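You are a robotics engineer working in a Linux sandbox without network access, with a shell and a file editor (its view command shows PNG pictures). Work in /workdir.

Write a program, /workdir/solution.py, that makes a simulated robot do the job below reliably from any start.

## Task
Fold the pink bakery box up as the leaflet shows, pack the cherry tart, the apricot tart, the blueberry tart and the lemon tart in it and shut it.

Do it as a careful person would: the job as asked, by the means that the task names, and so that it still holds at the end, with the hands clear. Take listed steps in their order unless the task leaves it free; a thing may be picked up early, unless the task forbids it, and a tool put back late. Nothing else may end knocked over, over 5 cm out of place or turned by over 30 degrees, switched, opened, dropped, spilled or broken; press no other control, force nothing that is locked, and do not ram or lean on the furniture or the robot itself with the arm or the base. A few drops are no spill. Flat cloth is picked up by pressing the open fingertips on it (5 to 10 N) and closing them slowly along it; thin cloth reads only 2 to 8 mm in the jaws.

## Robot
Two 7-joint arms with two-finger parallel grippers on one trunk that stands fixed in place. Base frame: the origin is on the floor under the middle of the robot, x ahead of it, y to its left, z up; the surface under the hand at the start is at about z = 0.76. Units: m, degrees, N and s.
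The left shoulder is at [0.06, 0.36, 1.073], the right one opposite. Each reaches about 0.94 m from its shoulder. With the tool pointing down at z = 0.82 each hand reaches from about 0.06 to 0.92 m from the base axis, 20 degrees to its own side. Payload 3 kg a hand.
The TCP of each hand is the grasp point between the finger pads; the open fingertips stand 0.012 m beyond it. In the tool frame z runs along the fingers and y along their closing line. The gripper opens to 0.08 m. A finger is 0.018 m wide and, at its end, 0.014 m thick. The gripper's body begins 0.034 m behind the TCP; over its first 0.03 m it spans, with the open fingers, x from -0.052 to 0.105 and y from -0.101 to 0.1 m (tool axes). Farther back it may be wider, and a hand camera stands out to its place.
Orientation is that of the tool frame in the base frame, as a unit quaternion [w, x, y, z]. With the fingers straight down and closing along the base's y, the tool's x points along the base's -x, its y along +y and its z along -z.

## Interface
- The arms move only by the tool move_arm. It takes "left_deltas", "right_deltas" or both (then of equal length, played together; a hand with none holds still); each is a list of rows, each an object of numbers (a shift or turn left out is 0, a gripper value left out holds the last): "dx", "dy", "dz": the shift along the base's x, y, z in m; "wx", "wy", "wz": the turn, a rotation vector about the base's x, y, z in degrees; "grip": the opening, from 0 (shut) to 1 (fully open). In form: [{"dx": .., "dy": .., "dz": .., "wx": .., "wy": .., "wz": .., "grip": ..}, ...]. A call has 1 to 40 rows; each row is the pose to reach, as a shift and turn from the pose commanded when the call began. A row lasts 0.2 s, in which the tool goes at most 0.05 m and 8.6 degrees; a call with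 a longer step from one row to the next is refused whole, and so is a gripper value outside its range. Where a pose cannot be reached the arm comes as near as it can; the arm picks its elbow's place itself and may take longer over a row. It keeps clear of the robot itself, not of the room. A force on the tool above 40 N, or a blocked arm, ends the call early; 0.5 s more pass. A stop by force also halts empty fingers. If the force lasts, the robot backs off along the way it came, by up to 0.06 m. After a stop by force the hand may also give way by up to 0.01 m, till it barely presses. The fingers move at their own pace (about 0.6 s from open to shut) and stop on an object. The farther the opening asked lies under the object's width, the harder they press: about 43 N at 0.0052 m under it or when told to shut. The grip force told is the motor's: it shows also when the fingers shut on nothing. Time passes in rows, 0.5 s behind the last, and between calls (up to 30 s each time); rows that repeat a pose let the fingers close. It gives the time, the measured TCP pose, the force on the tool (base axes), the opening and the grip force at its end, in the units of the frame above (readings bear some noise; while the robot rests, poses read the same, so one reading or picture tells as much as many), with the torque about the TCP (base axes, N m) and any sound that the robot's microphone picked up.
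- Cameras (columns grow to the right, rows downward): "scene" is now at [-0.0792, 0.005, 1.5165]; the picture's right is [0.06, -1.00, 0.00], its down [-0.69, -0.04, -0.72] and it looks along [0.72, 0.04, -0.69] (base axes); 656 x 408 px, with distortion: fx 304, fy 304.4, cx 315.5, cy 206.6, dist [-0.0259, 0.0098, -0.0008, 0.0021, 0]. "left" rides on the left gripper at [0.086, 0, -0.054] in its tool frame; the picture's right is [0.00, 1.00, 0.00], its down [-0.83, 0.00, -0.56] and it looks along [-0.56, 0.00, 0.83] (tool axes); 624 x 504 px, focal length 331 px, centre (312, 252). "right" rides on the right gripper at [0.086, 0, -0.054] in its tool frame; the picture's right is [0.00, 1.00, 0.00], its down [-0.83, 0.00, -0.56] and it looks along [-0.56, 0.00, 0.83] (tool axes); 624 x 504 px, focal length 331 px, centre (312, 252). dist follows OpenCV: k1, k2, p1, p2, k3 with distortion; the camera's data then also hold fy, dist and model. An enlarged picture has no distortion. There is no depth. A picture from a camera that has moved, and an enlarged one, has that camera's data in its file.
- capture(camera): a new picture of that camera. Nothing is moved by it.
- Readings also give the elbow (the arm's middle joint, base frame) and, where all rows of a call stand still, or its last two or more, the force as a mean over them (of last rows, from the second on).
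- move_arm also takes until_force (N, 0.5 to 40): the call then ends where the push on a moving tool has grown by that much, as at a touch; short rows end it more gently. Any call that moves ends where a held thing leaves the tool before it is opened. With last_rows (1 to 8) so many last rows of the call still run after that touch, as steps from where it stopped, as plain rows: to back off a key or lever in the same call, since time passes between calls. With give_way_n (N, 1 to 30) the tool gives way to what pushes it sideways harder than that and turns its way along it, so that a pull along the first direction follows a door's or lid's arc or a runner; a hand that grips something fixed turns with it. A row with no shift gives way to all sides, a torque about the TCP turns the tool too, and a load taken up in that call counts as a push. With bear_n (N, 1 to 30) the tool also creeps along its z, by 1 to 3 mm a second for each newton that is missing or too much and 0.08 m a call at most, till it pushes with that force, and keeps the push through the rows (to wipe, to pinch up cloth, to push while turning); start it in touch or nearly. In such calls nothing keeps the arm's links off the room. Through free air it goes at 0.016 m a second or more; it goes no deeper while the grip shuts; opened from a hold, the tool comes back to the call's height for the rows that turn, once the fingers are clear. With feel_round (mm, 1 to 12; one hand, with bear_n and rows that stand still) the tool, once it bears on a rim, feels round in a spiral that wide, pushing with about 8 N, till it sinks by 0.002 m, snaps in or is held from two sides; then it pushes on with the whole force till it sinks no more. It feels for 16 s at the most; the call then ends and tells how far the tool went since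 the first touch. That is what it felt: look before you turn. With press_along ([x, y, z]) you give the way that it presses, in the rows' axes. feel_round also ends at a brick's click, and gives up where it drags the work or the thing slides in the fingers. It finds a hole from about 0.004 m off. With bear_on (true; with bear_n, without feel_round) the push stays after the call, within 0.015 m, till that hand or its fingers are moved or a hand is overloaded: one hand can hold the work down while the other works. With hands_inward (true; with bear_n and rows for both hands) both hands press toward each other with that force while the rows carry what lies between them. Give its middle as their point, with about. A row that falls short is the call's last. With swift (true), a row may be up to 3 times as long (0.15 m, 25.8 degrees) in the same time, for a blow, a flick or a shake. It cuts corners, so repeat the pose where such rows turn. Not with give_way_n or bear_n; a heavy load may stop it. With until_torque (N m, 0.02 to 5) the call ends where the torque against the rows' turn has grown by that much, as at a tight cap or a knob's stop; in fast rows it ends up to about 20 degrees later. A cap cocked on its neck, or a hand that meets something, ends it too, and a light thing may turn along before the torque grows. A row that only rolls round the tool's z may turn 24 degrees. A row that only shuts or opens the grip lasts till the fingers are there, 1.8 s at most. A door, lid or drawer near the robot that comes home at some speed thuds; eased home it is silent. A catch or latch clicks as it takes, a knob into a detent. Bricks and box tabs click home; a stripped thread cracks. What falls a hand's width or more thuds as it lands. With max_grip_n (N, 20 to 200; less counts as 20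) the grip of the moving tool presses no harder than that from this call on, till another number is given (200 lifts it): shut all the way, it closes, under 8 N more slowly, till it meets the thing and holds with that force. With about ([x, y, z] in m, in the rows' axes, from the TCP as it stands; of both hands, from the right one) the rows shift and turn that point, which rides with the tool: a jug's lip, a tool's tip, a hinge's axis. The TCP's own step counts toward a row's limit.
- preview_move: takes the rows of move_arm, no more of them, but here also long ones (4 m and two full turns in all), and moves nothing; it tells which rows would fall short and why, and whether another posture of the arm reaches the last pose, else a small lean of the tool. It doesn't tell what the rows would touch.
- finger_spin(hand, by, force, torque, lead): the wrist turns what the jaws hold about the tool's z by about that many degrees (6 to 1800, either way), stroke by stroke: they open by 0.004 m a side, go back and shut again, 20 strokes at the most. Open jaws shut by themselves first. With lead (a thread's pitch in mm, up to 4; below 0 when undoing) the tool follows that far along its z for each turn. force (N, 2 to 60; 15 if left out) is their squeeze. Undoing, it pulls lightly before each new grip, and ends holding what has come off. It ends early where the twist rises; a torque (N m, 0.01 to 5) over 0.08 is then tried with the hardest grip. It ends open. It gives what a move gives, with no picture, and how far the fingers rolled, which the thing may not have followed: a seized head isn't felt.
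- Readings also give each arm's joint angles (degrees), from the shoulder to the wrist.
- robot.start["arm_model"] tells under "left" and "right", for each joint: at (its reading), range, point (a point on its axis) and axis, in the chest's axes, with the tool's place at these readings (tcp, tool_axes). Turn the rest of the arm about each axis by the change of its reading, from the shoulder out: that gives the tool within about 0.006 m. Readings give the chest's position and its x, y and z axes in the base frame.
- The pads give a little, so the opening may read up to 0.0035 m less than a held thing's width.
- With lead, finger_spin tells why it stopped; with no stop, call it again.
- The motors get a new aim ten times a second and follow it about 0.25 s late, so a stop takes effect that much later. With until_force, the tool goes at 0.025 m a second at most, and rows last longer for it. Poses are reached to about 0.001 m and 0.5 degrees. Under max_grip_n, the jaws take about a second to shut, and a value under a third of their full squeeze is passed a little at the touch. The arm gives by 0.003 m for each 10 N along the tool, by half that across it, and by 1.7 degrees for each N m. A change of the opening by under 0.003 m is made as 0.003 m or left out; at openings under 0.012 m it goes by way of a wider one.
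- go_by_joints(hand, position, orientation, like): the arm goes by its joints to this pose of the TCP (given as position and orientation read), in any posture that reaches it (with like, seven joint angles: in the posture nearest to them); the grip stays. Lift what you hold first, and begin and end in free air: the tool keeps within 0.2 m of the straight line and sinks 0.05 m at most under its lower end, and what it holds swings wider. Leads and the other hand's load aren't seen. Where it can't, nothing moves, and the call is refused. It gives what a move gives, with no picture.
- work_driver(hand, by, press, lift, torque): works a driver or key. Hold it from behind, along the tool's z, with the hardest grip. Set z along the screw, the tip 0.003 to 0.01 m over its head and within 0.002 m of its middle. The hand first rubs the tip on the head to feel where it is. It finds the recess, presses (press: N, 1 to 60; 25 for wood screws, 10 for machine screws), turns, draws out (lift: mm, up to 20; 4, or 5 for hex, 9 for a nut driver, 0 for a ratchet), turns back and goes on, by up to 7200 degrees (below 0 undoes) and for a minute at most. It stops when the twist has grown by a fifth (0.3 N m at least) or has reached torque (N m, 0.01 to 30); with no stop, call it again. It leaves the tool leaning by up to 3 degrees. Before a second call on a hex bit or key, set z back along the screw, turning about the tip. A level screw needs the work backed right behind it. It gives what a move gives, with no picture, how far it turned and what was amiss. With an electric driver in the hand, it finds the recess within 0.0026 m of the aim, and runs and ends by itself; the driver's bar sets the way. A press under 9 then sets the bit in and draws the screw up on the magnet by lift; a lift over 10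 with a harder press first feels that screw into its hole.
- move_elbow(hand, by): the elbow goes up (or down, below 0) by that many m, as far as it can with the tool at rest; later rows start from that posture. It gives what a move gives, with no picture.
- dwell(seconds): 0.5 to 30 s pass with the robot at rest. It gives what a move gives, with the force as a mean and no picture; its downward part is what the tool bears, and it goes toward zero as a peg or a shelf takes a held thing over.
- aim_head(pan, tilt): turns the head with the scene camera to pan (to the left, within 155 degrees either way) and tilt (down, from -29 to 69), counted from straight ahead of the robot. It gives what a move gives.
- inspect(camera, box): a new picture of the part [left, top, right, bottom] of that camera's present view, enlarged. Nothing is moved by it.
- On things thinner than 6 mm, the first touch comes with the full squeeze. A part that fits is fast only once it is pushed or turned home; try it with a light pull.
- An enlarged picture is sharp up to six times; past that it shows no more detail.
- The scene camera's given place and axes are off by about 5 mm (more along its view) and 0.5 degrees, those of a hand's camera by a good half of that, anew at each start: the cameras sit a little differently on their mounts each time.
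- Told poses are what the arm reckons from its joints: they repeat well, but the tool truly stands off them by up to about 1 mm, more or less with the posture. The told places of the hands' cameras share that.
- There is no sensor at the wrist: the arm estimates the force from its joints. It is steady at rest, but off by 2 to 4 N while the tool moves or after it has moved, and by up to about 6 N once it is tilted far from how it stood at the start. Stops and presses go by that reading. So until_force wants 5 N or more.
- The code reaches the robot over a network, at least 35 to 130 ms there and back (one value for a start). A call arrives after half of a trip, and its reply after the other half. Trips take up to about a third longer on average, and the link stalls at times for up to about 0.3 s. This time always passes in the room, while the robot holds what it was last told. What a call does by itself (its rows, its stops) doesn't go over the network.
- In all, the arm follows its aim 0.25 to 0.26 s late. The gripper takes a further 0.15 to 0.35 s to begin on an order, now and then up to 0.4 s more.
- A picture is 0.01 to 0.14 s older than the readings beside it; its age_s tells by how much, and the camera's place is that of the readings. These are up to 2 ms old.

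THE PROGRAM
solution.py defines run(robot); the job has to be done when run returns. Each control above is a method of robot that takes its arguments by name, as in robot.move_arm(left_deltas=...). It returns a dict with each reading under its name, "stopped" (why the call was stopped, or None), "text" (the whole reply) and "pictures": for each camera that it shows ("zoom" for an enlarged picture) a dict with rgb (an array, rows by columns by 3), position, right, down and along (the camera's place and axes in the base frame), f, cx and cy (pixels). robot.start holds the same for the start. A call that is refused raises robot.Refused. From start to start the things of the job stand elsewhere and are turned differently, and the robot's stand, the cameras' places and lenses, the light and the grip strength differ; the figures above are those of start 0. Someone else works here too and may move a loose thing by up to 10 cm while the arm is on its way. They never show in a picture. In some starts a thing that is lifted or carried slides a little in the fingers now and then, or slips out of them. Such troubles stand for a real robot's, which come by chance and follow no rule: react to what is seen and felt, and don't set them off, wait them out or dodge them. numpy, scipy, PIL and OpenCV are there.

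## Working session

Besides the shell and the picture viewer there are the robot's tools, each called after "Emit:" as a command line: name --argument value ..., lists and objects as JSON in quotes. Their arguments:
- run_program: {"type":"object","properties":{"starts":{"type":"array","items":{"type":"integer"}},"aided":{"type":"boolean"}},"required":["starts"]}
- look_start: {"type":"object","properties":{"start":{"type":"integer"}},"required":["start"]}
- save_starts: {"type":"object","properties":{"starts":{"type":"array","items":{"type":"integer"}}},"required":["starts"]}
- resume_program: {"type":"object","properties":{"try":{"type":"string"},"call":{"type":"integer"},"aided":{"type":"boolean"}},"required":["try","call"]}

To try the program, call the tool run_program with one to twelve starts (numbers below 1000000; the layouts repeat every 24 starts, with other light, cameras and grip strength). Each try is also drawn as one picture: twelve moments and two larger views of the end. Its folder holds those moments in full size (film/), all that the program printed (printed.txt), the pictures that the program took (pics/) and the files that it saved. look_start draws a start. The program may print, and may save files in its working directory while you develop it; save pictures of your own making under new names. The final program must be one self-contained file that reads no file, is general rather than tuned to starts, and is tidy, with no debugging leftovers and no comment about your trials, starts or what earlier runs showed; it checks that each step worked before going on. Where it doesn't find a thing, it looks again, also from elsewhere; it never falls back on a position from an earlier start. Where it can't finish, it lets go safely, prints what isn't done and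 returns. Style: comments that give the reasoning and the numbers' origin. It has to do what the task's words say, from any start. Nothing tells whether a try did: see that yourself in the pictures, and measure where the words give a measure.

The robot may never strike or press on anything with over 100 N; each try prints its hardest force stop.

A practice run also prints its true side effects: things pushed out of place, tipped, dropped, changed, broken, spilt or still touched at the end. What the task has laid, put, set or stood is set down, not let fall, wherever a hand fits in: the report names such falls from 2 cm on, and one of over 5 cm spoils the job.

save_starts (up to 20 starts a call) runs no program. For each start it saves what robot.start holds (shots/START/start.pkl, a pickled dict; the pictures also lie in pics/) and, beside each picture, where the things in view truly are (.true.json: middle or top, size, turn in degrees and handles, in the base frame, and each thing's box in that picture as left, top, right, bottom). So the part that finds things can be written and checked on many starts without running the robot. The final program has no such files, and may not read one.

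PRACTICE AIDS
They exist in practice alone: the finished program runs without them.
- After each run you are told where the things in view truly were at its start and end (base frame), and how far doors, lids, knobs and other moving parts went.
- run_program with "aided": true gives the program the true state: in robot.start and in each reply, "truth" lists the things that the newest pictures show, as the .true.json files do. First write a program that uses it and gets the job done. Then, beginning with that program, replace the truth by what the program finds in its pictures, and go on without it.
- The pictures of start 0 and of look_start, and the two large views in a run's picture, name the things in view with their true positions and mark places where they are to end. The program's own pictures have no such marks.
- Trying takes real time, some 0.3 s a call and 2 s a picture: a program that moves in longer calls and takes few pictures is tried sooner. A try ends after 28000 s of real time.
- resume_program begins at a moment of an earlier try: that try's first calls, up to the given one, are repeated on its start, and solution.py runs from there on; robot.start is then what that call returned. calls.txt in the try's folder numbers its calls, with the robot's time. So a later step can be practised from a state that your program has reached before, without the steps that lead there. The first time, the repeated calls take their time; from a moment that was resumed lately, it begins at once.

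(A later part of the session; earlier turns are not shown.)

View /tmp/last_2635.png

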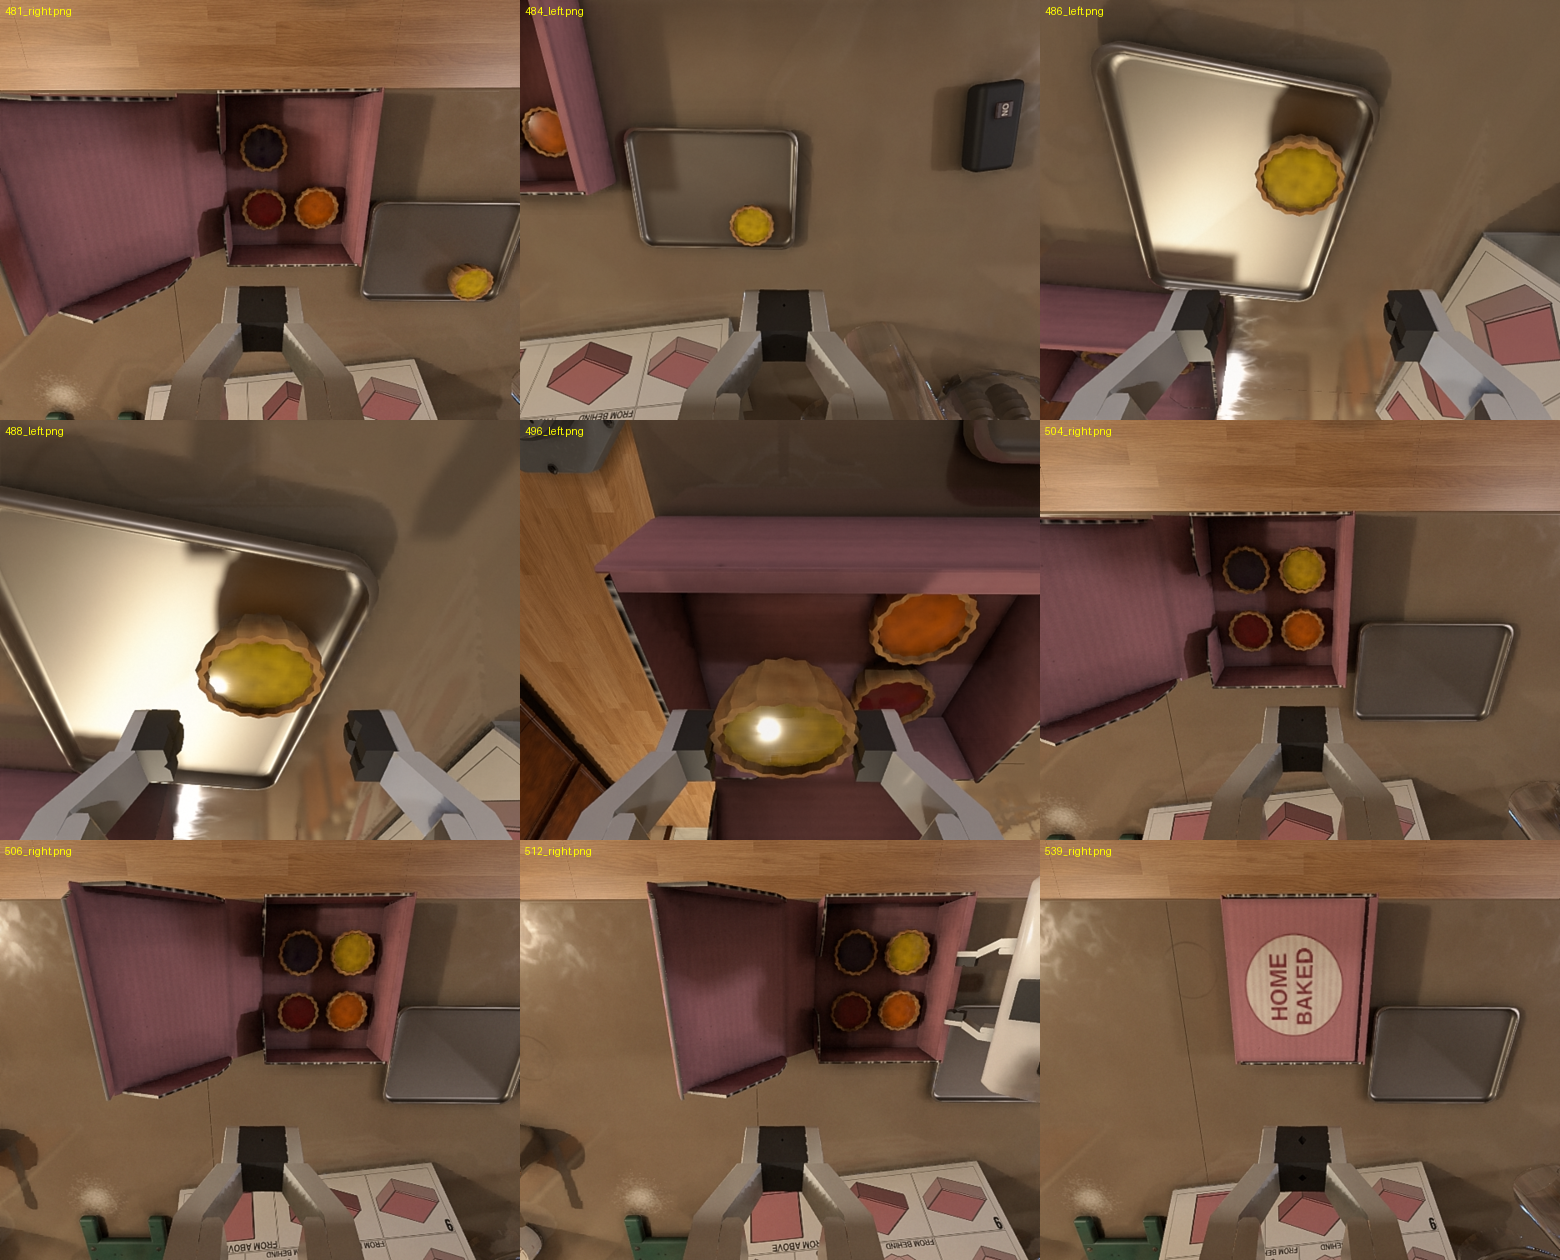

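View /tmp/last_2558.png

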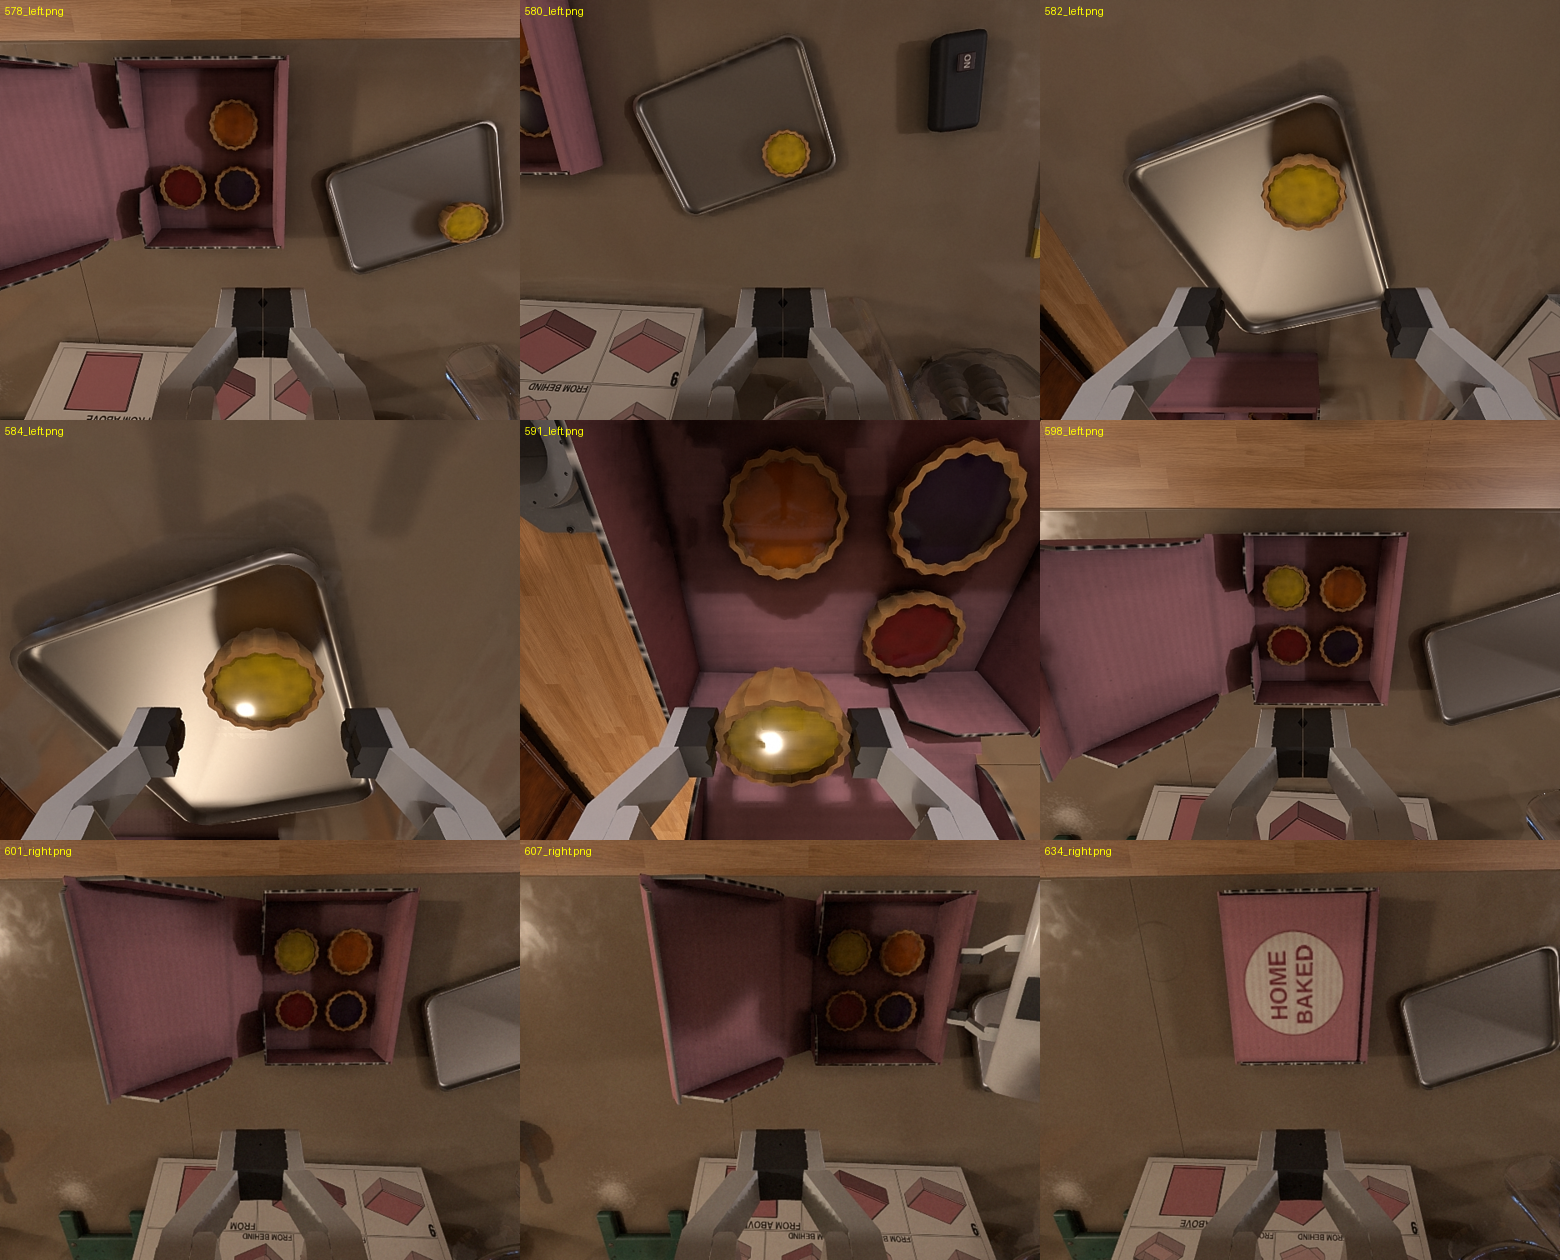

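```bash
cd /workdir && cmp solution.py runs/076_start2635/solution.py && echo "same as tested" && python3 -m py_compile solution.py && grep -nE "^(import|from) " solution.py; echo "--- file access / aids / trial remarks:"; grep -nEi "open\(|pickle|imwrite|imread|\.save\(|np\.load|truth|aided|debug|trial|earlier run|start [0-9]" solution.py; echo "--- printed in the 12 tries:"; for d in runs/076_start*; do echo "$d: $(tr '\n' '|' < $d/printed.txt | cut -c1-300)"; done
```

```text
same as tested
7:import itertools
8:import re
10:import cv2
11:import numpy as np
12:from scipy.spatial.transform import Rotation
--- file access / aids / trial remarks:
--- printed in the 12 tries:
runs/076_start2400: 
runs/076_start2427: 
runs/076_start2452: Trying to roll the front wall in: stopped in row 4 (right hand): the force on the tool passed its limit at 42 N (the readings are from after the stop).|
runs/076_start2480: 
runs/076_start2505: 
runs/076_start2533: 
runs/076_start2558: Trying to roll the front wall in: the inner wall did not close up.|Trying to pack the cherry tart: the tart has slipped out of the fingers.|Trying to pack the blueberry tart: the blueberry tart has moved.|
runs/076_start2585: 
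runs/076_start2610: 
runs/076_start2635: 
runs/076_start2662: 
runs/076_start2687: Trying to pack the blueberry tart: the blueberry tart has moved.|
```

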